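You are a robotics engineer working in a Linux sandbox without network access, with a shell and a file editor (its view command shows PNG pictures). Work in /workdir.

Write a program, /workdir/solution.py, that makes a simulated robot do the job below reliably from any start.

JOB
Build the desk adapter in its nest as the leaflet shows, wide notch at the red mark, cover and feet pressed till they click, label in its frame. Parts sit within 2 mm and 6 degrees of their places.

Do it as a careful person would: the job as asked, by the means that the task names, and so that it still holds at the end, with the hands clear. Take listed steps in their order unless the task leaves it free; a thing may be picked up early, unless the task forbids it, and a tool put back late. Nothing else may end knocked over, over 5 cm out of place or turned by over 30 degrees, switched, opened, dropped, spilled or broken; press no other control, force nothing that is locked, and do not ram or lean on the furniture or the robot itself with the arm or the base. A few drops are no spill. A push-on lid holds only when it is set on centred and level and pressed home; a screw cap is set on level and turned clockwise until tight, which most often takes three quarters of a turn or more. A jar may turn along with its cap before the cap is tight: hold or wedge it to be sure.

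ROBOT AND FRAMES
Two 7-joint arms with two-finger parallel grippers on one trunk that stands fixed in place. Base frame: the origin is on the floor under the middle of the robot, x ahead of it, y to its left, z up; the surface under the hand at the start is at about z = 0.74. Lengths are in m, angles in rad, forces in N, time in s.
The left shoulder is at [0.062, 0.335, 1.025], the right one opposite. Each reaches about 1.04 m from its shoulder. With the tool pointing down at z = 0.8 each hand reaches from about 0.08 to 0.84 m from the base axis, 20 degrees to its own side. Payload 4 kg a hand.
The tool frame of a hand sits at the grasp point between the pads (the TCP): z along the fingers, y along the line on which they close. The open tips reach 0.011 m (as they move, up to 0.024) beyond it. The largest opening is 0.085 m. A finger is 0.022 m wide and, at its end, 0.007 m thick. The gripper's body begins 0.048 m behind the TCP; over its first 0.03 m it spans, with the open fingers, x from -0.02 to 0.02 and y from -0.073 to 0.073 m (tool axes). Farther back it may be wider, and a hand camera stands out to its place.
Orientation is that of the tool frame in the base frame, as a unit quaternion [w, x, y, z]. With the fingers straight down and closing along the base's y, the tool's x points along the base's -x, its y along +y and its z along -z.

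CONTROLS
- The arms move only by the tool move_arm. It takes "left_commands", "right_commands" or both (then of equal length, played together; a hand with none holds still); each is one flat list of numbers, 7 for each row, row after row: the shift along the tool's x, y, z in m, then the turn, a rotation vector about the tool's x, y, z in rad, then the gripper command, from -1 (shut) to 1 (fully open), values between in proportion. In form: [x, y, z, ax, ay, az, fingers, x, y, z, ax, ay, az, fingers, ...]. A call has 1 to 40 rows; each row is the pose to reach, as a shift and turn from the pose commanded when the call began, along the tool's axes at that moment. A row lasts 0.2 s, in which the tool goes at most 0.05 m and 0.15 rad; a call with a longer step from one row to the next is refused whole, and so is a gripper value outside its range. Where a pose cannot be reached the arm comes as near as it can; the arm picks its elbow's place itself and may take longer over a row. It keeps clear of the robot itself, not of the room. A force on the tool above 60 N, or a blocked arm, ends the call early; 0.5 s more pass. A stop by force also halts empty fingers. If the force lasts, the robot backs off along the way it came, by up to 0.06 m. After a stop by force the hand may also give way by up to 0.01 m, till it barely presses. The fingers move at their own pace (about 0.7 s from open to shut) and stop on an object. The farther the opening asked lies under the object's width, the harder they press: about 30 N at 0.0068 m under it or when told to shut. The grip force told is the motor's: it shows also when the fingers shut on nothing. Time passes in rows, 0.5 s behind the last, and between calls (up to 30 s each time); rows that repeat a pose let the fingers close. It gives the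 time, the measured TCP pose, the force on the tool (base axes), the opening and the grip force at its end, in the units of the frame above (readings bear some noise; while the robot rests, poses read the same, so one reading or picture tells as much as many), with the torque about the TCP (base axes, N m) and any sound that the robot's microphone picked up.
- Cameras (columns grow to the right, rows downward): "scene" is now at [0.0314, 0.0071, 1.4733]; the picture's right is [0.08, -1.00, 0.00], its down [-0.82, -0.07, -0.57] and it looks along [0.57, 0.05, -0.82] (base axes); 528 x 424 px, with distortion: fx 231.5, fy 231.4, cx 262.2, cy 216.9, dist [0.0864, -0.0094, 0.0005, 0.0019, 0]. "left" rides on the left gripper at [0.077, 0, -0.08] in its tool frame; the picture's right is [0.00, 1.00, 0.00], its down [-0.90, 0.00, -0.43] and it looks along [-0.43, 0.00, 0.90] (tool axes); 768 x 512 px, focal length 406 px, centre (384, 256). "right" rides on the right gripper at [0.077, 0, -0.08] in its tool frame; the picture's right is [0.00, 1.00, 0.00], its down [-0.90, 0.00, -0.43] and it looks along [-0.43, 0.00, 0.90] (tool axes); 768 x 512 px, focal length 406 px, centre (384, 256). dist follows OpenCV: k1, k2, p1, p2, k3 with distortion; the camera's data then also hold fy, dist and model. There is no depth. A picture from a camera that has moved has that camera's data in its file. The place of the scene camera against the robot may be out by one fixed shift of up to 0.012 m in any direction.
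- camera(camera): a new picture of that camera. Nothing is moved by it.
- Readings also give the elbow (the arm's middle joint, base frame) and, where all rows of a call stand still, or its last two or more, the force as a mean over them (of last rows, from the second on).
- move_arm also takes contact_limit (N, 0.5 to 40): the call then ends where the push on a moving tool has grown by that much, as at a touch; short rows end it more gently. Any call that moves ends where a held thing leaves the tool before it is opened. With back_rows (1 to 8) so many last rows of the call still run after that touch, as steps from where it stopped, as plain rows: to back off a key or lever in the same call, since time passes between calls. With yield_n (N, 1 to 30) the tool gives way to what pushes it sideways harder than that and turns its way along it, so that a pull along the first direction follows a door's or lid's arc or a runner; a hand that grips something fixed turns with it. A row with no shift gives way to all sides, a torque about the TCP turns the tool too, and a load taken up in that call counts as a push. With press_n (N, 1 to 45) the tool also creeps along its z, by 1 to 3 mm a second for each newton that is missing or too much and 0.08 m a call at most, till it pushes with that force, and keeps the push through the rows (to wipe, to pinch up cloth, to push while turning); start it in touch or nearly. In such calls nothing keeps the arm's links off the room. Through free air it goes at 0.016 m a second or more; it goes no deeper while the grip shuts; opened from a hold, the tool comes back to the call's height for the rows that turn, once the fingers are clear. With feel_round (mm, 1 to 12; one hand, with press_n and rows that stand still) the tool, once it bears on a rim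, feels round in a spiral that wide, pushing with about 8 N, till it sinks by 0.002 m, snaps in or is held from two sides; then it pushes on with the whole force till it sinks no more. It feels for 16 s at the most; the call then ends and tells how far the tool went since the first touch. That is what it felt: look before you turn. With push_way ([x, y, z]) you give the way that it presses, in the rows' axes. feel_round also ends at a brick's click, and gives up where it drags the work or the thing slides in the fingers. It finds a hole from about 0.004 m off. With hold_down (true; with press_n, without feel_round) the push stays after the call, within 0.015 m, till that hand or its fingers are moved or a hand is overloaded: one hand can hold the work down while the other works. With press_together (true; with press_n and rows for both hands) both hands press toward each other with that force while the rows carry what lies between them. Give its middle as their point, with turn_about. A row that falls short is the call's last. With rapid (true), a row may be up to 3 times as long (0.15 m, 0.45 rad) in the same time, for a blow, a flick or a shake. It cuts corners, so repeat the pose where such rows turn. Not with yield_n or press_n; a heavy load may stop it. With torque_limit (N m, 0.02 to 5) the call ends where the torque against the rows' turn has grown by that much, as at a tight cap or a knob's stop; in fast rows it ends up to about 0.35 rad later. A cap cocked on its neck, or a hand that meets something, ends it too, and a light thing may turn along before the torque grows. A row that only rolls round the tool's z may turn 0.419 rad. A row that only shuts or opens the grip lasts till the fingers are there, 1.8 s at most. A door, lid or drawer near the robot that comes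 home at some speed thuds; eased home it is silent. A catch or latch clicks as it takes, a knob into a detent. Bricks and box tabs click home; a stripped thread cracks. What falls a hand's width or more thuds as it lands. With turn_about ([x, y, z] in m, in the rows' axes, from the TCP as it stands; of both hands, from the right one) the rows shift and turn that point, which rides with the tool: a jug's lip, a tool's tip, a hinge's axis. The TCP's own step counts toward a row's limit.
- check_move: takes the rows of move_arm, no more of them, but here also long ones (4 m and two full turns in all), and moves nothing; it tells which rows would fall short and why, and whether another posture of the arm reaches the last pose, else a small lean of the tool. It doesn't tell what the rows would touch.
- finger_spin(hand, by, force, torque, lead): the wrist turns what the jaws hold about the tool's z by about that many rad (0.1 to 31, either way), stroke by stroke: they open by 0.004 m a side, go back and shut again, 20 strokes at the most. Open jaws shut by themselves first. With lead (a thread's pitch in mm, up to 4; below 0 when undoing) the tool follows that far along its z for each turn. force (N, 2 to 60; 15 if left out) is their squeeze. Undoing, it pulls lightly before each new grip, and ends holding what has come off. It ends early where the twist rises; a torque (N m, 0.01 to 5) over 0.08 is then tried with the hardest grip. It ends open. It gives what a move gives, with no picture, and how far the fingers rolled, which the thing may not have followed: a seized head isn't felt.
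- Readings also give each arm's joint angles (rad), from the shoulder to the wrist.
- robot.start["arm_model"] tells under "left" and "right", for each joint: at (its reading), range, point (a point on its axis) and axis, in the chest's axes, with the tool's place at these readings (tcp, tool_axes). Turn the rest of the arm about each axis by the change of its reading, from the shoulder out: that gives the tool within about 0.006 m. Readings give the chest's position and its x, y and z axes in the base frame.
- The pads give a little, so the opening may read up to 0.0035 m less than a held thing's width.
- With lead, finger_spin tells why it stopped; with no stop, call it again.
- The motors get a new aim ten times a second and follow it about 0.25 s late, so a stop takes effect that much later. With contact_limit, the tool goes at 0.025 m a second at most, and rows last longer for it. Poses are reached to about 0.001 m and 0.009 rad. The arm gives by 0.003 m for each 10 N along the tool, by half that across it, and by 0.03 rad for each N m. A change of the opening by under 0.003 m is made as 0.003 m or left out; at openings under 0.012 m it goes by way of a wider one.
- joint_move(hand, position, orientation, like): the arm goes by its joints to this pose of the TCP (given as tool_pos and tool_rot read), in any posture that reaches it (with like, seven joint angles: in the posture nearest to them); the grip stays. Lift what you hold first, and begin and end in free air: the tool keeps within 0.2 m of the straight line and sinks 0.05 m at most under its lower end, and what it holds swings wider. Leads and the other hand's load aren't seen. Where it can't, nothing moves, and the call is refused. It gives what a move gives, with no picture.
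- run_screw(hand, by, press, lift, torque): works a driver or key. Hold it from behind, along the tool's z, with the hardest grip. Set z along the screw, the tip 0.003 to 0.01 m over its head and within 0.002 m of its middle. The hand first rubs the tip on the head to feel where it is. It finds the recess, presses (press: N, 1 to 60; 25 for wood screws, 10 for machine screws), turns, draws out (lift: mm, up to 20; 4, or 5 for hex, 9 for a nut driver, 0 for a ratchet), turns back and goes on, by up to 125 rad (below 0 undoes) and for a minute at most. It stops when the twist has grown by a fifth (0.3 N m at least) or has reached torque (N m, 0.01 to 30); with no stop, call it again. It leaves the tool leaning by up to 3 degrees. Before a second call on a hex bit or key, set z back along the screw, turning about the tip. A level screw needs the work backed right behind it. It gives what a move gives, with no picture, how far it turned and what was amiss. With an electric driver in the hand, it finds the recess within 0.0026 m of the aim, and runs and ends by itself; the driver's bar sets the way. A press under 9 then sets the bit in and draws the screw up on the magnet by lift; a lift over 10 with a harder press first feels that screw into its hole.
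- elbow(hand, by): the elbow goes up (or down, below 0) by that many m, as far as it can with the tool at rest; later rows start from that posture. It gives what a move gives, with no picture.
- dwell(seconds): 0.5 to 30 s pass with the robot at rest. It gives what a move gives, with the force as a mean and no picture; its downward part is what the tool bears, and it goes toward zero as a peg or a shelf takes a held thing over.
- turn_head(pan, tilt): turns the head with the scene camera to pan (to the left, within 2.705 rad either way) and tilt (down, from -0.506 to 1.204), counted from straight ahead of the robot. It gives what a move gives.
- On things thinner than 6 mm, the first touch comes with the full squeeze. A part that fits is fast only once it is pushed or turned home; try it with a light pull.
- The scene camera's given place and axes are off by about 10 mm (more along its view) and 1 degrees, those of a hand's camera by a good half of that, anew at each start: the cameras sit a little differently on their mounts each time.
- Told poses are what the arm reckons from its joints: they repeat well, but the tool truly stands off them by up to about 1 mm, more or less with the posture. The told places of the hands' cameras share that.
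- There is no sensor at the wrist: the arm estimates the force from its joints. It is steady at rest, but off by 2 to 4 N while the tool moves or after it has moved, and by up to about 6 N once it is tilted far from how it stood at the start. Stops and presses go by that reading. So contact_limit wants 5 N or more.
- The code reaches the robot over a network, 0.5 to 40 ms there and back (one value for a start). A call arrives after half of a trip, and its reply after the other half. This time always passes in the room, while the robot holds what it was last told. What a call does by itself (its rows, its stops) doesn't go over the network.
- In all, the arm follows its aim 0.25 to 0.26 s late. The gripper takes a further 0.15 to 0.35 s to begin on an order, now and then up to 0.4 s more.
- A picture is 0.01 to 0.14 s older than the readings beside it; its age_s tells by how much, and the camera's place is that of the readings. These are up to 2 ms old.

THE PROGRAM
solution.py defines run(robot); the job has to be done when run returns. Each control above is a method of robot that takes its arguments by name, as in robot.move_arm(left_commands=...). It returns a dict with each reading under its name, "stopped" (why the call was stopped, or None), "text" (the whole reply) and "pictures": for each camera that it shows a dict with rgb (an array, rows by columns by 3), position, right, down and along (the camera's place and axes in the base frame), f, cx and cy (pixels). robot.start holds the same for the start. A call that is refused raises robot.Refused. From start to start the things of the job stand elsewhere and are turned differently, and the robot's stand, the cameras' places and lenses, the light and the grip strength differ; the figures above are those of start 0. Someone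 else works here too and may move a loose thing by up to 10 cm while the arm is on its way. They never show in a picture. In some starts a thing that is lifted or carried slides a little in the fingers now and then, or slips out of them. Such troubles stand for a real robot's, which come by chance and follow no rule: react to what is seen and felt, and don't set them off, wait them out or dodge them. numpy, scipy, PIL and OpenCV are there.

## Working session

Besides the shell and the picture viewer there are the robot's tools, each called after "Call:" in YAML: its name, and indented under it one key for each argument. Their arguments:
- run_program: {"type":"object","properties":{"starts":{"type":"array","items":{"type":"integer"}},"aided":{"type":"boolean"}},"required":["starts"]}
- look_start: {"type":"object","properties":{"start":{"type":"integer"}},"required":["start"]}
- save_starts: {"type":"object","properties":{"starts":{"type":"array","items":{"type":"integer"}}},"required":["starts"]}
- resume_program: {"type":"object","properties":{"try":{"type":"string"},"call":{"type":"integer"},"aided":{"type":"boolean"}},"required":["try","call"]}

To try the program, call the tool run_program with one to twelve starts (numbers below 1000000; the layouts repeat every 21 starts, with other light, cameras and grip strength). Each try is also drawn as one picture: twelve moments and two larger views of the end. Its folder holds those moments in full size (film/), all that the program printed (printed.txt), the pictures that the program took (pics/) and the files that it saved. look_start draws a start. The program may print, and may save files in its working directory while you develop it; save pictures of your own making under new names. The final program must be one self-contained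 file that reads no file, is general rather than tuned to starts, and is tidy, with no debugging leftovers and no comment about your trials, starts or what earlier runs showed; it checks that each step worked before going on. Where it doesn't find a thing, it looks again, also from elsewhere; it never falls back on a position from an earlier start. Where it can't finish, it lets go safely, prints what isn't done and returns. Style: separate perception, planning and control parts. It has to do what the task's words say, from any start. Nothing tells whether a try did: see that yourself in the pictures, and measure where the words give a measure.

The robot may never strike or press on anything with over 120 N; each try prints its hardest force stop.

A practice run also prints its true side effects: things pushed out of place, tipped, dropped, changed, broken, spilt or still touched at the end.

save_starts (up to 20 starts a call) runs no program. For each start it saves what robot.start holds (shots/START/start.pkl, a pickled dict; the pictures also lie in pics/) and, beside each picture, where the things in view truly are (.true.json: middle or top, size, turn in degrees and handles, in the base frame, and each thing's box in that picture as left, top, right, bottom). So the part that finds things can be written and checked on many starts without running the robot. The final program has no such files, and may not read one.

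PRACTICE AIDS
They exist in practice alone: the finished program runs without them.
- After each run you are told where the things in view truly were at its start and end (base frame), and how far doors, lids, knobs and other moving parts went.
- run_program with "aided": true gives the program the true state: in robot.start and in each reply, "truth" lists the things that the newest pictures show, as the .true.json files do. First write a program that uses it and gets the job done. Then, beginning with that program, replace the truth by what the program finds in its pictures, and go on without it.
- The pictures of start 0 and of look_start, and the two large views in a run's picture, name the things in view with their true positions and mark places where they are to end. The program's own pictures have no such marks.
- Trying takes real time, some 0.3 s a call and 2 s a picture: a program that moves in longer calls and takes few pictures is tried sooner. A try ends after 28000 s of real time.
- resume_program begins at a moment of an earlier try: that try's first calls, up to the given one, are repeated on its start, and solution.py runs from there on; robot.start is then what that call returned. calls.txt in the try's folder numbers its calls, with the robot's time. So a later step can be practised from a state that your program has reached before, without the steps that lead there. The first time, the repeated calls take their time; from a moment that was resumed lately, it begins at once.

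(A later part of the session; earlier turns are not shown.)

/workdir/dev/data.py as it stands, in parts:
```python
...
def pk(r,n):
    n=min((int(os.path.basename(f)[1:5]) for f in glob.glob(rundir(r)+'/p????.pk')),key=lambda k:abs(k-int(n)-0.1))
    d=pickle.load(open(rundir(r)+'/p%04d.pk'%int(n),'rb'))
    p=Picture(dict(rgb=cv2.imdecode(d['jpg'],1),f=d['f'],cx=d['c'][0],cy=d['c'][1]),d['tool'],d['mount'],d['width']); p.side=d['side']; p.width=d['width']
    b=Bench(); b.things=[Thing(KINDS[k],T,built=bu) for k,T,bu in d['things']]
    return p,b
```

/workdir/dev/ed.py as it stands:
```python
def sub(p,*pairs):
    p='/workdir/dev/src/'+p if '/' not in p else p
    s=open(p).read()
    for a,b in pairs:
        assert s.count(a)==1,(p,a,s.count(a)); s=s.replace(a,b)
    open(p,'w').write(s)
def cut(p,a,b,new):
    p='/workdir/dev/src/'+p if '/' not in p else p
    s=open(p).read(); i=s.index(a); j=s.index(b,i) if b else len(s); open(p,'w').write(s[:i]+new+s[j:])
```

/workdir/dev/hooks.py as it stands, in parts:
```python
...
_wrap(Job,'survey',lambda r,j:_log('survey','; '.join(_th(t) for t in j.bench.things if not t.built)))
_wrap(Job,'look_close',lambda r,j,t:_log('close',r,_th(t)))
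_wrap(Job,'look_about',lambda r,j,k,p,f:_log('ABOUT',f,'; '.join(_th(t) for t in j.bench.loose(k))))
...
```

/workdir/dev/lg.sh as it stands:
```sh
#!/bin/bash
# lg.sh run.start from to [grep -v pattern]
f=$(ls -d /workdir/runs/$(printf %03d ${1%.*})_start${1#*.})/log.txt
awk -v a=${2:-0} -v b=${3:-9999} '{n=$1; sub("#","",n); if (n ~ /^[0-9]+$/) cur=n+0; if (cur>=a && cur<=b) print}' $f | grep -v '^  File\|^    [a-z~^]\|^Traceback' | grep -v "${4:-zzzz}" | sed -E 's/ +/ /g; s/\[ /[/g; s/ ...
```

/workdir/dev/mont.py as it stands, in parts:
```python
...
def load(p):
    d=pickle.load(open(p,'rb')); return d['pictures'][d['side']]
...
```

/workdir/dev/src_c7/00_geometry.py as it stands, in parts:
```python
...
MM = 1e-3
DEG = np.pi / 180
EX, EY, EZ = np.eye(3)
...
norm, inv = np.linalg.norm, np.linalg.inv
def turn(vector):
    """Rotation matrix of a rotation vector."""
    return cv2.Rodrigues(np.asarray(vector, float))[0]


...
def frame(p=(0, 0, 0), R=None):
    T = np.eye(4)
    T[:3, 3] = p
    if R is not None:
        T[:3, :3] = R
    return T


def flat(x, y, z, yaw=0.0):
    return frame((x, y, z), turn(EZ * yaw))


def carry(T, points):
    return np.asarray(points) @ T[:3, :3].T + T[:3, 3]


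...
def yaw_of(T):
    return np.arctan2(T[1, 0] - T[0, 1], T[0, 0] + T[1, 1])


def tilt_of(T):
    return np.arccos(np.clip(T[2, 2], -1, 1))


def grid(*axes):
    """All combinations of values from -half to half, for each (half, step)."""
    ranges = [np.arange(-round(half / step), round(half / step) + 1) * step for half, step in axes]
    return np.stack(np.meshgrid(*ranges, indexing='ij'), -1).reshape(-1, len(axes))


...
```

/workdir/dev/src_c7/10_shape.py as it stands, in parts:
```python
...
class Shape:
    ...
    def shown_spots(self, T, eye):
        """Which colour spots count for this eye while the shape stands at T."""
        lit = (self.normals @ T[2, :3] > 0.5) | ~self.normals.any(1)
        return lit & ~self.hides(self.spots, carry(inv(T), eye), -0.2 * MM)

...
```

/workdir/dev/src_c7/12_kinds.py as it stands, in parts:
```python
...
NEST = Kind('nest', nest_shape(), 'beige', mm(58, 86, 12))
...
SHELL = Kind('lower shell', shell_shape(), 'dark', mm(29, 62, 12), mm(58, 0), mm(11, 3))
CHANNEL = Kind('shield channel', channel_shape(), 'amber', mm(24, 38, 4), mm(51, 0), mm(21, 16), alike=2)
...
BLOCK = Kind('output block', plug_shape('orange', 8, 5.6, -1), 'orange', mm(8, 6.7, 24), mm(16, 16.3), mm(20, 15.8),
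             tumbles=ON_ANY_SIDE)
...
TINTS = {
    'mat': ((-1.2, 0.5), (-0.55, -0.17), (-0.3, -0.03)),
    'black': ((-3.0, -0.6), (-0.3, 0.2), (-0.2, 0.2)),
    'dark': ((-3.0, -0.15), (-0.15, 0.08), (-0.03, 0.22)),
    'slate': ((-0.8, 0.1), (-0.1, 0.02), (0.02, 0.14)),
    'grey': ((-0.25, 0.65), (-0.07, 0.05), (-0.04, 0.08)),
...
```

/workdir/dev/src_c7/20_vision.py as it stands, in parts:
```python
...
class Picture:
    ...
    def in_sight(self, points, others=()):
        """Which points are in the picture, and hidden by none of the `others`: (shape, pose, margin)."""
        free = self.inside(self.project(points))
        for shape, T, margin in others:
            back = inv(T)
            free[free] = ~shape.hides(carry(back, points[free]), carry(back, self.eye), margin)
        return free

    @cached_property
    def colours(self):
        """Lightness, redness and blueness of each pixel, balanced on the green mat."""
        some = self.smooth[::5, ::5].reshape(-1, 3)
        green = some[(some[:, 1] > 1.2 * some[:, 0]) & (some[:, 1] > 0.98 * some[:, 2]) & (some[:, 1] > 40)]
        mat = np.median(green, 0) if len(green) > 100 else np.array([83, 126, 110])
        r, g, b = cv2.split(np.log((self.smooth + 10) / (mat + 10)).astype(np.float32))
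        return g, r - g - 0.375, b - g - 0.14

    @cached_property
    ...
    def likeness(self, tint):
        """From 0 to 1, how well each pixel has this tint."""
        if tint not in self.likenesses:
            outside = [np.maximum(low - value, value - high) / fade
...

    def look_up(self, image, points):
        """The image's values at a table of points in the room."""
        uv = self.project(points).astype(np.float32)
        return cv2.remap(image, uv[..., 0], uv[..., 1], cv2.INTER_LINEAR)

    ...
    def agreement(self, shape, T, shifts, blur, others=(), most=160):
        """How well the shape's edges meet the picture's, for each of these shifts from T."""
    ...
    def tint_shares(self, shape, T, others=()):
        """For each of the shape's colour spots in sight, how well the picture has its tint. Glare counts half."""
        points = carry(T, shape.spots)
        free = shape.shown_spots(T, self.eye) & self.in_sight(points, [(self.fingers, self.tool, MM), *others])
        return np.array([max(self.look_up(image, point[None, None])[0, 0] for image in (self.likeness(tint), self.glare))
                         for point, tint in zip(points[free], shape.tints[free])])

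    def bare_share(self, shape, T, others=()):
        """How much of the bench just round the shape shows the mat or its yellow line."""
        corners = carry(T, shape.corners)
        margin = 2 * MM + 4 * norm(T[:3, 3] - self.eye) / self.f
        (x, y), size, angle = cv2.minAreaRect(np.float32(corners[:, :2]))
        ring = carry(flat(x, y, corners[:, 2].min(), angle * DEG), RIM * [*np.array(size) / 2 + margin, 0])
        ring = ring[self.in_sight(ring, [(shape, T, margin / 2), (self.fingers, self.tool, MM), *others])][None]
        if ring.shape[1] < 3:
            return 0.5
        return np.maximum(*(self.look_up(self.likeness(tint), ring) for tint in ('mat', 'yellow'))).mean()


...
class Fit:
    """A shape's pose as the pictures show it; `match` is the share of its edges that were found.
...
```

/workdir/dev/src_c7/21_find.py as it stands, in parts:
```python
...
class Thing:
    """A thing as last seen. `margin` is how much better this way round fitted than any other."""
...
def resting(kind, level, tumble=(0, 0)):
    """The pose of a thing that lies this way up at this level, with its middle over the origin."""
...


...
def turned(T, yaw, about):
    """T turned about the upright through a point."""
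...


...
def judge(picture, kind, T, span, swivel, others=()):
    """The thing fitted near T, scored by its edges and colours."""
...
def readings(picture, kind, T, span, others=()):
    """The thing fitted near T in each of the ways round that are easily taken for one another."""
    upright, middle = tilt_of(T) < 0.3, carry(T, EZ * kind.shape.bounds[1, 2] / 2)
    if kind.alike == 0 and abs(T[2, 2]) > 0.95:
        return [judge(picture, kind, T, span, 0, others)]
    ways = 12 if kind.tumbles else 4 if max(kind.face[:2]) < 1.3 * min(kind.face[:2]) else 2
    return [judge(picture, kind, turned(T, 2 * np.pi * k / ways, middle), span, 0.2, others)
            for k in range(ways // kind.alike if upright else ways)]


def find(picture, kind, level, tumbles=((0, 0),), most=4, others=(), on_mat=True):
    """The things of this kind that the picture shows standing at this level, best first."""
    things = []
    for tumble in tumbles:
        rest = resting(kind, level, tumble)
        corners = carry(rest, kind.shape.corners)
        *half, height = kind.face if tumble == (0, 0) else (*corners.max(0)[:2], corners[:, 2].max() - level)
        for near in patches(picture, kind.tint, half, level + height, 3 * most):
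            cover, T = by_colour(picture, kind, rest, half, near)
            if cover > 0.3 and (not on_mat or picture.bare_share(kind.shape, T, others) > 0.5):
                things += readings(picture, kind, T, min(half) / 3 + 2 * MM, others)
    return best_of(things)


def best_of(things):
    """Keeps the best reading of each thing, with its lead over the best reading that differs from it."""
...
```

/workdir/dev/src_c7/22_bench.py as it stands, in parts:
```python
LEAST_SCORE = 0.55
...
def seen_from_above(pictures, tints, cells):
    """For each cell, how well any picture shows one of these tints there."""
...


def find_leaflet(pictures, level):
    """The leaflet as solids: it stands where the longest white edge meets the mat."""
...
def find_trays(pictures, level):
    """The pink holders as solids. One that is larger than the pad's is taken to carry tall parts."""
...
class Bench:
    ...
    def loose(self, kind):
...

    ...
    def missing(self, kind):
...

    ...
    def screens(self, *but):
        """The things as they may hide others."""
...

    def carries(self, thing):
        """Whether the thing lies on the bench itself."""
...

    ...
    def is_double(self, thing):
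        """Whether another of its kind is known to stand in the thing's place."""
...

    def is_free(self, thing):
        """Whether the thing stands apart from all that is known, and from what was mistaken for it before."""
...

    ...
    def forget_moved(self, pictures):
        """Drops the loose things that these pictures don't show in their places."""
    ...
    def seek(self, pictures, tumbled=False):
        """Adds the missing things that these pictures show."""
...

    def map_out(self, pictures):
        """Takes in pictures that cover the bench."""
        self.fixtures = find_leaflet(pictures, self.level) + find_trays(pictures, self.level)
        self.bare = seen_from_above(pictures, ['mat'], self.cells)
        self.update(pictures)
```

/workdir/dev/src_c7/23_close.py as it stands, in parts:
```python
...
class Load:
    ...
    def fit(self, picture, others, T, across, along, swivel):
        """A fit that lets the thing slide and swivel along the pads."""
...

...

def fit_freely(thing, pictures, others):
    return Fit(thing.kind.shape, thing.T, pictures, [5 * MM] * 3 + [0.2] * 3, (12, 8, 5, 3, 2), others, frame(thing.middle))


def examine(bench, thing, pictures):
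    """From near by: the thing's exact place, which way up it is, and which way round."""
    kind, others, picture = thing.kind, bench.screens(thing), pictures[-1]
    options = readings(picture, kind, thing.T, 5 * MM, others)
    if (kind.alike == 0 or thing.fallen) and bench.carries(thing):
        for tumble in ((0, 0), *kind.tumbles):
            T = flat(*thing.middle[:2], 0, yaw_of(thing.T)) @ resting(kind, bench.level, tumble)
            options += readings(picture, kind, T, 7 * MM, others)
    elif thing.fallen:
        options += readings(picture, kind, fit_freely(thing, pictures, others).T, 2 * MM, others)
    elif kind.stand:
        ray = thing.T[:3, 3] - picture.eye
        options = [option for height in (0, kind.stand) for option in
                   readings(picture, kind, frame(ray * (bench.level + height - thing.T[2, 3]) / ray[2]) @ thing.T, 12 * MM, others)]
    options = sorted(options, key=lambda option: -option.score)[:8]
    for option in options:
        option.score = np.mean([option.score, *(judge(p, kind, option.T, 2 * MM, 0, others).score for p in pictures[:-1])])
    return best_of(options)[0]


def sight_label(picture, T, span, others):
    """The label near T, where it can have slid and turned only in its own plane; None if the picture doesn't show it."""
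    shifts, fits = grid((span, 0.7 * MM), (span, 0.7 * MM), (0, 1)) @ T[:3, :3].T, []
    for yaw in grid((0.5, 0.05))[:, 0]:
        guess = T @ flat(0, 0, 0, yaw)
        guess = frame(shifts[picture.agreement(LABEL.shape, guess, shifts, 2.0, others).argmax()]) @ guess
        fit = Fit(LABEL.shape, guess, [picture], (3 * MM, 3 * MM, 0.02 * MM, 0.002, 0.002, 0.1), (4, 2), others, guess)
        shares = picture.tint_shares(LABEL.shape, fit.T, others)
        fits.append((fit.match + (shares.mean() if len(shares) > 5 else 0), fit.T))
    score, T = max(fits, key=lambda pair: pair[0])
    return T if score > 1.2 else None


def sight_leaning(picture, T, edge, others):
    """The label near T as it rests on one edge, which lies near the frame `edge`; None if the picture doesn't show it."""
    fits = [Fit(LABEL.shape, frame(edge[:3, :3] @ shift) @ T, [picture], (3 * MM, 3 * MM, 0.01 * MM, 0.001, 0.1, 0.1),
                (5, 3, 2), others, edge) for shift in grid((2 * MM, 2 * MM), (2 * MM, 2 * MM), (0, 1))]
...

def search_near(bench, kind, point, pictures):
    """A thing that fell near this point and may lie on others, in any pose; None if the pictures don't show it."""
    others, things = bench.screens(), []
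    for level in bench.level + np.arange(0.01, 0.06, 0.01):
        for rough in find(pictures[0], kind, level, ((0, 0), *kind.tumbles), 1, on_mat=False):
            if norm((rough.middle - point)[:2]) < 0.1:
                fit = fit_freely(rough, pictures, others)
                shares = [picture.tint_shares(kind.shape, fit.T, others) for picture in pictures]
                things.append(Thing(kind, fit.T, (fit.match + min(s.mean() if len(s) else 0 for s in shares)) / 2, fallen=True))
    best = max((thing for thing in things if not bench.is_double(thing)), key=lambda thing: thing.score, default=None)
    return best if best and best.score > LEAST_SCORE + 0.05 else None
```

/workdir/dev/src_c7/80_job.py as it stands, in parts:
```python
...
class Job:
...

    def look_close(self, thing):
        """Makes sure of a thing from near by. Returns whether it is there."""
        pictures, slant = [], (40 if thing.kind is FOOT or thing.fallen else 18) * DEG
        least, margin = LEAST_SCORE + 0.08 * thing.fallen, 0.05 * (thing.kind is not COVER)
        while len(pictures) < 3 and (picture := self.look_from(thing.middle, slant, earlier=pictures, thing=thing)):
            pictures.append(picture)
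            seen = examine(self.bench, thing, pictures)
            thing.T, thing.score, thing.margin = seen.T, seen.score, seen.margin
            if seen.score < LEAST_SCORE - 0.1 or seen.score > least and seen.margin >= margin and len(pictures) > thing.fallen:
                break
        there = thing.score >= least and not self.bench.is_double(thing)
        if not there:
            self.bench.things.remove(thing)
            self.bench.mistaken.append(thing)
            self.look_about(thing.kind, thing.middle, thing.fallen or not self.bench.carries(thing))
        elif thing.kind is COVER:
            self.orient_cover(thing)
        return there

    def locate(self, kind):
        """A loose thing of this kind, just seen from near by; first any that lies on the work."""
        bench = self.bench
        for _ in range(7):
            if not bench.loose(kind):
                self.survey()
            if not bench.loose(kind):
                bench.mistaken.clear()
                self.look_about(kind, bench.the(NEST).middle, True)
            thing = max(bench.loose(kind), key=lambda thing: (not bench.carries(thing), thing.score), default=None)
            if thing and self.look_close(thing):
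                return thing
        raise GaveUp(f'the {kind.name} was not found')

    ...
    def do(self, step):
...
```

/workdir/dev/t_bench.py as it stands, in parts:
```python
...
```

```bash
cd /workdir/dev; python t_bench.py > /tmp/bench_before.txt 2>&1 &
cd /workdir/dev; sleep 5; cat > e1.py <<'E'
from ed import *
sub('12_kinds.py',("'black': ((-3.0, -0.6), (-0.3, 0.2), (-0.2, 0.2)),","'black': ((-3.0, -0.6), (-0.3, 0.5), (-0.35, 0.2)),"))
cut('20_vision.py','    @cached_property\n    def glare','    def look_up','''    def likeness(self, tint, sheen=0.0):
        """From 0 to 1, how well each pixel has this tint. Sheen makes a tint lighter and paler."""
        if (tint, sheen) not in self.likenesses:
            ranges = np.array(TINTS[tint]) * [[1], [1 - sheen], [1 - sheen]] + [[sheen], [0], [0]]
            outside = [np.maximum(low - value, value - high) / fade
                       for value, (low, high), fade in zip(self.colours, ranges.tolist(), (0.2, 0.07, 0.06))]
            self.likenesses[tint, sheen] = np.clip(1 - np.maximum.reduce(outside), 0, 1) * self.open_view
        return self.likenesses[tint, sheen]

    @cached_property
    def glare(self):
        light, red, _ = self.colours
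        return np.float32((light > 0.3) & (red > -0.1))

    def tint_share(self, tint, point):
        """How well the picture has this tint at a point. Under sheen it counts less, and in glare half."""
        plain, pale, white = (self.look_up(image, point[None, None])[0, 0]
                              for image in (self.likeness(tint), self.likeness(tint, 0.35), self.glare))
        return max(plain, 0.7 * pale * (tint != 'black'), 0.5 * white)

''')
cut('20_vision.py','        """For each of the shape\'s colour spots in sight','    def bare_share','''        """For each of the shape's colour spots in sight, how well the picture has its tint."""
        points = carry(T, shape.spots)
        free = shape.shown_spots(T, self.eye) & self.in_sight(points, [(self.fingers, self.tool, MM), *others])
        return np.array([self.tint_share(tint, point) for point, tint in zip(points[free], shape.tints[free])])

''')
cut('21_find.py','    upright, middle = tilt_of(T) < 0.3','def find(','''    if kind.alike == 0 and abs(T[2, 2]) > 0.95:
        return [judge(picture, kind, T, span, 0, others)]
    if kind.tumbles:
        middle = carry(T, EZ * kind.shape.bounds[1, 2] / 2)
        ways = [turned(T, k * np.pi / 6, middle) for k in range(12 // kind.alike if tilt_of(T) < 0.3 else 12)]
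    else:
        count = 4 if max(kind.face[:2]) < 1.3 * min(kind.face[:2]) else 2
        ways = [T @ flat(0, 0, 0, 2 * np.pi * k / count) for k in range(count // kind.alike)]
    return [judge(picture, kind, way, span, 0.2, others) for way in ways]


''')
cut('22_bench.py','    def map_out',None,'''    def map_out(self, pictures):
        """Takes in pictures that cover the bench. What they show goes before what was known."""
        self.fixtures = find_leaflet(pictures, self.level) + find_trays(pictures, self.level)
        self.bare = seen_from_above(pictures, ['mat'], self.cells)
        self.forget_moved(pictures)
        known = [thing for thing in self.things if not thing.built and thing.kind is not NEST and not thing.fallen]
        self.things = [thing for thing in self.things if thing not in known]
        self.seek(pictures)
        for thing in known:
            if self.missing(thing.kind) and self.is_free(thing):
                self.things.append(thing)
''')
cut('23_close.py','def fit_freely','def sight_label','''def fit_freely(thing, pictures, others):
    return Fit(thing.kind.shape, thing.T, pictures, [5 * MM] * 3 + [0.2] * 3, (12, 8, 5, 3, 2), others, frame(thing.middle))


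def fit_leaning(thing, pictures, others):
    """The thing near its pose, as it may lie or lean on others. It takes pictures from two sides."""
    shifts, tries = grid(*[(0.012, 0.003)] * 3), []
    for slant in grid((0.6, 0.2), (0.6, 0.2), (0.2, 0.2)):
        T = frame(thing.middle, turn(slant)) @ frame(-thing.middle) @ thing.T
        scores = sum(picture.agreement(thing.kind.shape, T, shifts, 3.5, others) for picture in pictures)
        tries.append((scores.max(), frame(shifts[scores.argmax()]) @ T))
    starts = [thing.T, *(T for _, T in sorted(tries, key=lambda pair: -pair[0])[:6])]
    return max((fit_freely(Thing(thing.kind, T), pictures, others) for T in starts), key=lambda fit: fit.match)


def examine(bench, thing, pictures):
    """From near by: the thing's exact place, which way up it is, and which way round."""
    kind, others, picture = thing.kind, bench.screens(thing), pictures[-1]

    def weighed(options):
        options = sorted(options, key=lambda option: -option.score)[:8]
        for option in options:
            option.score = np.mean([option.score, *(judge(p, kind, option.T, 2 * MM, 0, others).score for p in pictures[:-1])])
        return options

    options = readings(picture, kind, thing.T, 5 * MM, others)
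    if (kind.alike == 0 or thing.fallen) and bench.carries(thing):
        for tumble in ((0, 0), *kind.tumbles):
            T = flat(*thing.middle[:2], 0, yaw_of(thing.T)) @ resting(kind, bench.level, tumble)
            options += readings(picture, kind, T, 7 * MM, others)
    elif kind.stand and not thing.fallen:
        ray = thing.T[:3, 3] - picture.eye
        options = [option for height in (0, kind.stand) for option in
                   readings(picture, kind, frame(ray * (bench.level + height - thing.T[2, 3]) / ray[2]) @ thing.T, 12 * MM, others)]
    options = weighed(options)
    best = best_of(options)[0]
    if thing.fallen and len(pictures) > 1 and (best.score < 0.7 or not bench.carries(best)):
        leaning = weighed(readings(picture, kind, fit_leaning(best, pictures, others).T, 2 * MM, others))
        if leaning and max(option.score for option in leaning) > best.score + 0.04 * bench.carries(best):
            best = best_of(leaning)[0]
    return best


''')
cut('23_close.py','def search_near',None,'''def search_near(bench, kind, point, pictures):
    """A thing that fell near this point and may lie on others, in any pose; None if the pictures don't show it."""
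    others = bench.screens()

    def weighed(fit):
        shares = [picture.tint_shares(kind.shape, fit.T, others) for picture in pictures]
        return Thing(kind, fit.T, (fit.match + min(s.mean() if len(s) else 0 for s in shares)) / 2, fallen=True)

    def ranked(things):
        return sorted((thing for thing in things if not bench.is_double(thing)), key=lambda thing: -thing.score)

    things = ranked(weighed(fit_freely(rough, pictures, others))
                    for picture in pictures for level in bench.level + np.arange(0, 0.06, 0.01)
                    for rough in find(picture, kind, level, ((0, 0), *kind.tumbles), 1, on_mat=False)
                    if norm((rough.middle - point)[:2]) < 0.1)
    if things and things[0].score < 0.7:
        things = ranked(things + [weighed(fit_leaning(thing, pictures, others)) for thing in things[:3]])
    return things[0] if things and things[0].score > LEAST_SCORE + 0.05 else None
''')
sub('80_job.py',('''    def look_close(self, thing):
        """Makes sure of a thing from near by. Returns whether it is there."""''','''    def look_close(self, thing, leniency):
        """Makes sure of a thing from near by. Returns whether it is there."""'''),
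("least, margin = LEAST_SCORE + 0.08 * thing.fallen, 0.05","least, margin = LEAST_SCORE + 0.08 * thing.fallen - leniency, 0.05"),
("            if seen.score < LEAST_SCORE - 0.1 or seen.score > least and seen.margin >= margin and len(pictures) > thing.fallen:\n",
 "            if len(pictures) > thing.fallen and (seen.score < least - 0.1 or seen.score > least and seen.margin >= margin):\n"),
('''        """A loose thing of this kind, just seen from near by; first any that lies on the work."""
        bench = self.bench
        for _ in range(7):''','''        """A loose thing of this kind, just seen from near by; first any that lies on the work.

        The longer nothing better turns up, the poorer a likeness will do.
        """
        bench = self.bench
        for attempt in range(7):'''),
("if thing and self.look_close(thing):","if thing and self.look_close(thing, 0.025 * attempt):"))
E
python e1.py; sed -i "s/_wrap(Job,'look_close',lambda r,j,t:/_wrap(Job,'look_close',lambda r,j,t,l:/" hooks.py
cat > t17.py <<'E'
from cal import *
def th(t): return t and '%s %s y%.0f t%.0f s%.2f m%.2f'%(t.kind.name.split()[-1],(t.T[:3,3]*1e3).round(1),yaw_of(t.T)/DEG,tilt_of(t.T)/DEG,t.score,t.margin)
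def ex(r,kind,ns):
    P=[pk(r,n) for n in ns]; b=P[0][1]; P=[p for p,_ in P]; t=min(b.loose(kind),key=lambda t:norm(t.middle-P[0].tool[:3,3])); t.fallen=True
    for k in range(len(P)):
        t0=time.time(); s=examine(b,t,P[:k+1]); t.T=s.T; print(r,ns[k],th(s),'%.1fs'%(time.time()-t0))
def sn(r,kind,ns,pt):
    P=[pk(r,n) for n in ns]; b=P[0][1]; P=[p for p,_ in P]; b.things=[t for t in b.things if t.kind is not kind or t.built]
    t0=time.time(); print(r,'near',th(search_near(b,kind,np.array([*pt,.74]),P)),'%.1fs'%(time.time()-t0))
if __name__=='__main__':
    ex('27.2',SHELL,(32,34,36)); sn('27.2',SHELL,(38,40),(.47,.065))
    ex('27.15',CHANNEL,(88,90)); sn('27.15',CHANNEL,(92,94),(.6,-.05))
    ex('27.9',BLOCK,(131,133,135)); ex('27.9',BLOCK,(163,165,169))
E
python t17.py; python t16.py | grep match
```

```text
27.2 32 shell [485.   73.7 740.2] y130 t0 s0.63 m0.02 0.4s
27.2 34 shell [474.8  67.5 745.9] y129 t6 s0.84 m0.11 5.0s
27.2 36 shell [474.7  67.7 745.9] y129 t6 s0.84 m0.11 0.6s
27.2 near shell [474.6  67.3 745.9] y129 t6 s0.82 m1.00 4.4s
27.15 88 channel [599.9 -50.3 740.4] y52 t0 s0.58 m1.00 0.2s
27.15 90 channel [599.5 -55.2 752.3] y51 t29 s0.70 m1.00 3.8s
27.15 near channel [599.3 -55.5 751.4] y50 t29 s0.84 m1.00 11.4s
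27.9 131 block [473.6 -46.1 746.1] y135 t90 s0.62 m0.16 2.0s
27.9 133 block [473.3 -46.6 745.7] y135 t90 s0.61 m0.22 5.6s
27.9 135 block [473.7 -46.9 745.6] y135 t90 s0.67 m0.17 7.1s
27.9 163 block [473.4 -47.  746.1] y135 t90 s0.76 m0.13 1.9s
27.9 165 block [473.3 -46.9 745.9] y135 t90 s0.73 m0.13 2.2s
27.9 169 block [474.2 -44.8 745.7] y135 t90 s0.70 m0.39 7.3s
27.9 133 match 0.52 ends 0.58 tint 0.67 shift [-0.14  0.36  0.56 -0.01  0.64 -0.02]
27.9 135 match 0.73 ends 0.70 tint 0.83 shift [-0.42  0.1  -0.07 -0.01 -0.17 -0.01]
27.9 163 match 0.59 ends 0.59 tint 0.92 shift [ 0.77  0.4  -0.14 -0.03 -2.12 -0.  ]
27.9 165 match 0.55 ends 0.58 tint 0.83 shift [ 0.19  0.24  0.04 -0.04  0.36  0.03]
27.9 169 match 0.69 ends 0.71 tint 0.58 shift [ 0.83  0.2  -2.18 -0.02 -0.77  0.03]
27.2 30 match 0.74 ends -1.00 tint 0.94 shift [-0.38  0.77 -0.38 -0.05 -0.07 -0.1 ]
27.2 32 match 0.74 ends -1.00 tint 0.93 shift [-0.74  1.62 -0.2  -0.1  -0.08 -0.08]
27.2 36 match 0.77 ends -1.00 tint 0.89 shift [-1.55  0.24  0.13  0.01 -0.06 -0.01]
27.2 38 match 0.48 ends -1.00 tint 0.75 shift [-0.86  0.39  0.04  0.03  0.   -0.1 ]
```

```bash
cd /workdir/dev; python - <<'E'
from ed import *
sub('22_bench.py',(" and thing.kind is not NEST and not thing.fallen]"," and thing.kind is not NEST]"),
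('''                self.things.append(thing)
''' if 0 else '''            if self.missing(thing.kind) and self.is_free(thing):
                self.things.append(thing)
''','''            if self.missing(thing.kind) and self.is_free(thing):
                self.things.append(thing)
            for other in self.loose(thing.kind):
                other.fallen |= thing.fallen
'''))
E
python t_bench.py > /tmp/bench_after.txt 2>&1; paste -d'\n' <(cut -c1-150 /tmp/bench_before.txt | sed 's/ \[(\[.*//') <(cut -c1-150 /tmp/bench_after.txt| sed 's/ \[(\[.*//') | cut -c1-140
```

```text
0 t7.2 missing [('lower shell', 1), ('circuit board', 1)] FP [('cover', [0.689, -0.348], np.float64(0.58)), ('inlet', [0.515, 0.371], np.flo
0 t7.3 missing [('lower shell', 1), ('circuit board', 1)] FP [('cover', [0.689, -0.348], np.float64(0.58)), ('inlet', [0.515, 0.371], np.flo
1 t9.5 missing [] FP [] min 0.69
1 t9.7 missing [] FP [] min 0.71
2 t7.8 missing [('lower shell', 1)] FP [('rubber foot', [0.606, -0.321], np.float64(0.66))] min 0.66
2 t7.8 missing [('lower shell', 1)] FP [('rubber foot', [0.606, -0.321], np.float64(0.66))] min 0.66
3 t9.5 missing [('shield channel', 1)] FP [('rubber foot', [0.604, -0.321], np.float64(0.75)), ('inlet', [0.454, 0.385], np.float64(0.74))] 
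3 t9.5 missing [('shield channel', 1)] FP [('rubber foot', [0.604, -0.321], np.float64(0.75)), ('inlet', [0.454, 0.385], np.float64(0.74))] 
4 t8.2 missing [] FP [] min 0.67
4 t8.3 missing [] FP [] min 0.79
5 t8.7 missing [('shield can', 1)] FP [] min 0.74
5 t9.3 missing [('shield can', 1)] FP [] min 0.77
6 t8.7 missing [] FP [] min 0.69
6 t8.7 missing [] FP [] min 0.72
7 t7.3 missing [('shield channel', 1), ('circuit board', 1), ('rubber foot', 1)] FP [('rubber foot', [0.63, -0.222], np.float64(0.69))] min 
7 t7.3 missing [('shield channel', 1), ('circuit board', 1), ('rubber foot', 1)] FP [('rubber foot', [0.63, -0.222], np.float64(0.69))] min 
8 t8.6 missing [] FP [('rubber foot', [0.586, -0.27], np.float64(0.65)), ('rubber foot', [0.476, 0.381], np.float64(0.64)), ('rubber foot', 
8 t8.6 missing [] FP [('rubber foot', [0.586, -0.27], np.float64(0.65)), ('rubber foot', [0.476, 0.381], np.float64(0.64)), ('rubber foot', 
9 t7.6 missing [('rubber foot', 1)] FP [('rubber foot', [0.628, -0.32], np.float64(0.65))] min 0.65
9 t7.7 missing [('rubber foot', 1)] FP [('rubber foot', [0.628, -0.32], np.float64(0.65))] min 0.65
10 t8.6 missing [] FP [] min 0.68
10 t8.8 missing [] FP [] min 0.76
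11 t7.8 missing [('shield can', 1)] FP [('rubber foot', [0.741, 0.026], np.float64(0.66))] min 0.66
11 t7.7 missing [('shield can', 1)] FP [('rubber foot', [0.741, 0.026], np.float64(0.66))] min 0.66
12 t7.3 missing [('lower shell', 1)] FP [] min 0.8
12 t7.3 missing [('lower shell', 1)] FP [] min 0.8
13 t8.3 missing [('output block', 1)] FP [('rubber foot', [0.624, -0.368], np.float64(0.68))] min 0.68
13 t8.2 missing [] FP [('rubber foot', [0.624, -0.368], np.float64(0.68))] min 0.68
14 t8.5 missing [('circuit board', 1)] FP [] min 0.68
14 t8.1 missing [('circuit board', 1)] FP [] min 0.68
15 t9.4 missing [] FP [] min 0.68
15 t9.1 missing [] FP [] min 0.7
16 t8.5 missing [] FP [('rubber foot', [0.568, 0.385], np.float64(0.74)), ('inlet', [0.828, 0.139], np.float64(0.59))] min 0.59
16 t8.6 missing [] FP [('rubber foot', [0.568, 0.385], np.float64(0.74)), ('inlet', [0.828, 0.139], np.float64(0.59))] min 0.59
17 t9.9 missing [] FP [] min 0.72
17 t9.6 missing [] FP [] min 0.76
18 t8.7 missing [('output block', 1)] FP [('rubber foot', [0.633, -0.318], np.float64(0.73))] min 0.73
18 t8.9 missing [('output block', 1)] FP [('rubber foot', [0.633, -0.318], np.float64(0.73))] min 0.73
19 t8.0 missing [] FP [('inlet', [0.61, -0.38], np.float64(0.59))] min 0.59
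19 t8.0 missing [] FP [('inlet', [0.61, -0.38], np.float64(0.59))] min 0.59
20 t8.1 missing [('cover', 1)] FP [('rubber foot', [0.598, -0.419], np.float64(0.7))] min 0.7
20 t8.1 missing [('cover', 1)] FP [('rubber foot', [0.598, -0.419], np.float64(0.7))] min 0.7
```

```bash
cd /workdir/dev; for r in 026 027; do for d in ../runs/${r}_start*; do s=${d##*start}; grep -q "=== LABEL" $d/log.txt && { echo "-- $r.$s"; n=$(grep "=== LABEL" $d/log.txt | awk '{print $1}'); W=150 ./lg.sh $((10#$r)).$s $n 9999 '#\|probe\|TANG\|UNFOLD\|close\|PRESS\|===' ; }; done; done
```

```text
-- 026.1
 356 591 inspect True [-0.9 -0.5 0.9 0.0 -0.0 0.] m0.8 free [-1.3 -0.6 1.7 0.5 0.1 0.0] m0.8 tint 1.00/16
 369 619 L take True [495.7 275.9 824.9] [0.2 -0.3 -0.0 0.2 -0.0 -0.3]
 378 634 L down True lead [-0.8 -0. -0.] at [-0.4 0.0 1.6 0.1 0.1 0.1]
 382 640 L pin [-0.9 0.7 -0.] F [-2.3 2.7 20.]
 391 648 L down True lead [-0.5 -0.5 -0.] at [-0.8 -1.0 1.2 0.1 0.2 -0.0]
 395 654 L pin [-0.0 -0.7 -0.] F [-1.8 1.5 20.3]
 404 663 L down True lead [-0.9 -0.0 -0.] at [-0.2 -0.0 1.2 -0.0 0.0 0.0]
 408 670 L pin [-0.3 1.6 -0.] F [-2.8 3.2 20.1]
 417 678 L down True lead [-1.0 -1.2 -0.] at [-1.2 -0.9 1.2 0.2 0.2 0.0]
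 421 684 L pin [-1.5 -2.4 -0.] F [-3.5 1. 19.9]
 430 692 L down True lead [-0.4 0.4 -0.] at [-0.5 0.4 1.2 0.4 -0.0 0.3]
 434 698 L pin [-0.8 0.5 -0.] F [-2.1 0.3 19.3]
 457 745 inspect True [-0.7 0.6 -0.0 0.0 -0. -1.7] m0.9 free [-0.7 -0.7 -0.1 0.3 1.0 -1.6] m0.9 tint 0.97/25
-- 026.17
 384 652 inspect True [-0.1 1.1 1.0 -0.0 0. 0.] m0.7 free [-0.2 0.8 1.2 -2.0 0.6 -0.1] m0.7 tint 1.00/16
 397 680 L take True [430.0 323.0 826.3] [-0.1 0.5 -0. -0.0 -0.0 -0.3]
 406 695 L down True lead [-0.8 -0. -0.] at [-0.7 0. -0.2 -0.0 0.3 -0.1]
 410 701 L pin [-0.8 0.4 0.] F [-6.1 2.8 19.9]
 433 748 inspect True [-0.5 0.9 0.0 0.0 -0. -0.7] m0.9 free [-0.0 3.1 5.7 -0.1 0.0 -0.5] m0.9 tint 1.00/25
-- 026.3
 433 720 inspect True [-0.1 0.6 0.1 0. -0. 0.] m0.8 free [-0.1 0.8 0.3 0.2 -0.0 -1.0] m0.8 tint 0.89/16
 446 747 L take True [431.6 339.3 826.5] [0.1 -0.2 -0.0 0.1 -0.0 0.2]
 455 762 L down True lead [-0.8 -0. -0.] at [-0.4 0.2 0.0 -0.0 0.0 0.4]
 459 767 L pin [-0.1 0.3 -0.] F [-5. 3. 20.1]
 482 815 inspect True [0.5 1.2 -0.1 0.0 -0. -1.0] m0.9 free [-0.5 4.0 5.4 0.8 -0.7 -0.4] m0.8 tint 0.84/25
-- 026.5
 282 438 inspect True [-0.0 0.9 0.4 0.0 0.0 0.] m0.8 free [-0.1 1.6 1.1 1.1 0.3 0.4] m0.9 tint 0.99/16
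 295 467 L take True [445.5 442.9 825.8] [-0.5 -0.0 -0.0 -0.0 -0. 0.5]
 304 481 L down True lead [-0.8 -0. -0.] at [-1.1 -0.3 0.4 0.1 0.0 0.5]
 308 487 L pin [-1.0 -0.1 -0.] F [-3.5 2. 19.]
 331 533 inspect True [-0.6 1.1 -0.0 0.0 -0.0 1.3] m0.9 free [-0.1 5.5 6.9 -0.1 -1.0 1.2] m0.8 tint 0.97/25
-- 026.6
 301 486 inspect True [0.0 0.3 0.3 0.0 0. 0.] m0.8 free [0.0 0.7 0.7 0.9 0.0 -0.6] m0.8 tint 1.00/16
 315 517 L take True [445.4 223.9 824.9] [0.3 -0.3 -0. 0.0 -0.0 -0.0]
 324 531 L down True lead [-0.8 -0. -0.] at [-0.5 0.1 0.6 0.1 0.1 0.3]
 328 537 L pin [-1. 0.9 -0.] F [-2.9 0. 20.1]
 337 546 L down True lead [-0.5 -0.6 -0.] at [-0.9 0.1 0.5 0.3 0.1 -0.2]
 341 552 L pin [-0.3 0.3 -0.] F [-3.4 0.7 18.7]
 364 600 inspect True [-0.1 1.5 -0.0 0.0 -0. 0.1] m0.9 free [0.4 3.0 3.8 -0.6 1.0 -0.1] m0.8 tint 0.74/25
-- 026.8
 396 664 inspect True [0.0 0.5 1.0 0.0 -0. -0.] m0.8 free [0.0 1.4 2.3 1.2 -0.0 -0.4] m0.8 tint 1.00/16
 411 696 L take True [449.6 360.8 824.6] [-0.0 -0.2 -0.0 0.2 -0.0 0.2]
 420 710 L down True lead [-0.8 -0. -0.] at [-0.7 0.2 -0.0 0.1 0.1 -0.0]
 424 716 L pin [-0.6 0.8 -0.] F [-5.9 1.4 20.8]
 433 725 L down True lead [-0.7 -0.5 -0.] at [-0.8 -0.2 -0.5 -0.1 0.2 0.]
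 437 731 L pin [-0.6 -0.1 -0.] F [-6.3 1.8 20.3]
 460 776 inspect True [-0.4 -0.2 0. 0.0 -0.0 -2.9] m0.9 free [-0.0 5.6 6.7 0.1 -3.0 -0.1] m0.7 tint 1.00/25
-- 027.12
 431 707 inspect True [0.1 1.7 1.3 -0. -0. -0.] m0.8 free [0.3 2.7 2.3 0.3 -0.1 -0.2] m0.8 tint 0.94/16
 444 735 L take True [425.4 386.5 824.8] [0.1 -3.7 0. 0.0 0.0 -1.9]
 453 749 L down True lead [-0.8 -0. -0.] at [-0.0 0.4 1.0 0.0 0.1 -0.3]
 457 755 L pin [-1.2 -0.8 0.] F [-0.9 0.2 18.3]
 466 763 L down True lead [-0.4 0.4 -0.] at [-0.3 0.1 1.0 0.0 0.0 0.2]
 470 769 L pin [-1.8 -0.9 0.] F [-1.1 -0.2 20.1]
 479 778 L down True lead [0.1 0.9 -0.] at [-0.1 1.6 -0.7 0.0 -0.0 -0.3]
 483 784 L pin [0.5 1.7 -0.] F [-1.2 0.4 19.8]
 492 792 L down True lead [-0.4 0.0 -0.] at [-0.0 0.4 -0.3 0.0 0.1 -0.1]
 496 798 L pin [-0. 0.7 -0.] F [-0.8 -1. 18.7]
 519 844 inspect False [-0.0 2. 0.0 -0. 0. -0.7] m0.9 free [-0.0 0.6 0.1 -0.4 0.1 -0.7] m0.8 tint 0.94/25
 521 848 inspect True [0.3 0.9 0.1 0.0 0.0 -0.8] m0.9 free [0.3 0.9 0.2 0.1 0.1 -0.8] m0.9 tint 0.96/25
-- 027.13
 488 781 inspect True [-0.1 1.1 0.4 -0.0 0.0 0.] m0.7 free [-0.2 1.4 0.7 -0.2 0.5 0.0] m0.7 tint 0.89/16
 501 809 L take True [516.1 302.9 825.1] [-0.4 -0.0 0. -0.0 0. -0.0]
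 510 822 L down True lead [-0.8 -0. -0.] at [-0.6 0.4 0.2 0.2 0.1 0.2]
 514 828 L pin [-0.5 0.5 0.] F [-7.7 2. 19.2]
 537 875 inspect True [-0.1 1.7 -0.0 0. 0.0 0.7] m0.9 free [-0.1 -0.2 0.2 -0.7 2.2 0.7] m0.7 tint 0.97/25
-- 027.7
 514 907 inspect True [0.6 -0.4 0.5 -0. 0. 0.] m0.8 free [0.8 -0.6 1.1 -0.3 0.2 0.5] m0.8 tint 1.00/16
 527 934 L take True [472.4 471.8 827.0] [0.1 -0.9 -0.0 0.1 -0.0 0.5]
 536 947 L down True lead [-0.8 -0. -0.] at [-1.3 0.5 -0.3 -0.0 0.0 0.2]
 540 953 L pin [-1.3 0.6 -0.] F [-4.8 2.9 19.9]
 549 961 L down True lead [-0.4 -0.3 -0.] at [-0.8 -0.3 -0.1 0.1 -0.0 -0.0]
 553 967 L pin [-0.5 -0.2 -0.] F [-3.9 2.2 19.9]
 576 1012 inspect False [0.1 -1.0 -0.1 0.0 0. -5.5] m0.9 free [0.1 -1.2 -0.4 0.0 -0.0 -5.5] m0.9 tint 0.84/25
 578 1016 inspect False [-0.2 -1.7 0.0 0.0 -0.0 -5.5] m0.9 free [-0.2 -1.7 0.1 0.3 -0.3 -5.4] m0.9 tint 0.85/25
 581 1022 inspect False [0.5 -1.6 0.1 0.2 -0.2 -5.6] m0.9 free [0.5 -1.6 0.1 0.2 -0.2 -5.6] m0.9 tint 0.90/25
Stopped: the label does not lie true in its frame. Not done: label.
```

```bash
cd /workdir/runs/027_start7; ls | grep -v "^p0\|snap"; ls film | head -20; grep -i "label\|cover" *.txt --exclude=log.txt | cut -c1-300 | head; cd /workdir/dev;  W=170 ./lg.sh 27.7 545 580; cat x_label4.py; cat t11.py
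```

```text
calls.txt
film
film.png
log.txt
pics
printed.txt
solution.py
00_0s.png
01_65s.png
02_88s.png
03_126s.png
04_179s.png
05_255s.png
06_329s.png
07_460s.png
08_636s.png
09_827s.png
10_920s.png
11_1025s.png
printed.txt:real 1450 todo 1 Stopped: the label does not lie true in its frame. Not done: label. slips 6 aside 0 about 6 surveys 3
 549 961 probe True F [-1. 1.1 4.9] end [0.2 0.3 1.7]
 549 961 L down True lead [-0.4 -0.3 -0.] at [-0.8 -0.3 -0.1 0.1 -0.0 -0.0]
 #551 {'contact_limit': 5}  touch
 551 965 probe False F [0. 0.2 2.5] end [0.4 -0.0 5.3]
 553 967 L pin [-0.5 -0.2 -0.] F [-3.9 2.2 19.9]
 559 984 UNFOLD True right [-0.34, 0.14, 0.021, 1.883, 0.0, 1.119, 0.365]
 #562 {'contact_limit': 6}  touch
 562 990 probe False F [0. 2.2 2.7] end [-0.3 0.6 5.3]
 564 994 PRESS False
 #567 {'contact_limit': 6}  touch
 567 998 probe False F [-0.4 2. 1.3] end [0.1 0.2 6.1]
 569 1002 PRESS False
 #572 {'contact_limit': 6}  touch
 572 1006 probe False F [0. 1.7 1.5] end [0.1 -0.8 6.0]
 574 1010 PRESS False
 576 1012 inspect False [0.1 -1.0 -0.1 0.0 0. -5.5] m0.9 free [0.1 -1.2 -0.4 0.0 -0.0 -5.5] m0.9 tint 0.84/25
 578 1016 inspect False [-0.2 -1.7 0.0 0.0 -0.0 -5.5] m0.9 free [-0.2 -1.7 0.1 0.3 -0.3 -5.4] m0.9 tint 0.85/25
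def run(robot):
    job,i=_load(robot,SNAP)
    job.stick_label(); job.hands.stand_clear()
from cal import *
s=Shape(1.0); s.block((-17,-28,0.5),(17,28,0.9)); s.outline(17.15,28.2,0.9,0.5); s.paint('white',(-17,-28,0.9),(17,28,0.9),5); SH=s.done()
def meas(run,n,edge=1,slants=(0,5,16,22)):
    p,b=pk(run,n); b.things=[t for t in b.things if t.kind is not LABEL]; sight_cover(b,p); sight_cover(b,p); pl=b.place_for(LABEL_STEP); far=frame(-edge*17*MM*EX)
    best=None
    for a,dx,dy in itertools.product(slants,(0,2),(0,1.5)):
        T=pl@frame(mm(dx,dy,0))@far@frame(R=turn(-edge*a*DEG*EY))@inv(far)
        f=Fit(SH,T,[p],(3*MM,3*MM,0.01*MM,0.001,0.1,0.1),(5,3,2),(),pl@far)
        if best is None or f.match>best.match: best=f
    return np.r_[st(inv(pl@far)@best.T@far),best.match].round(2),st(inv(b.the(NEST).T)@pl)[[0,1,5]]
if __name__=='__main__':
  for r in sys.argv[1:]:
    for n in nums(r,312,340): print(r,n,*meas(r,n))
```

```bash
cd /workdir/dev; python - <<'E'
import pickle,cv2,numpy as np,glob
ims=[]
for r,n in (('027_start7',547),('027_start7',553),('027_start7',576),('026_start8',437),('026_start8',460),('026_start6',341)):
    fs=sorted(glob.glob(f'/workdir/runs/{r}/p0???.pk'),key=lambda f:abs(int(f[-7:-3])-n))
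    im=cv2.imdecode(pickle.load(open(fs[0],'rb'))['jpg'],1)[:,:,::-1]
    ims.append(cv2.putText(np.ascontiguousarray(im[60:460,140:640]),r+' '+fs[0][-7:-3],(4,16),0,.5,(0,255,255),1))
cv2.imwrite('v.png',np.vstack([np.hstack(ims[:3]),np.hstack(ims[3:])]))
E
```

```text
(no output)
```

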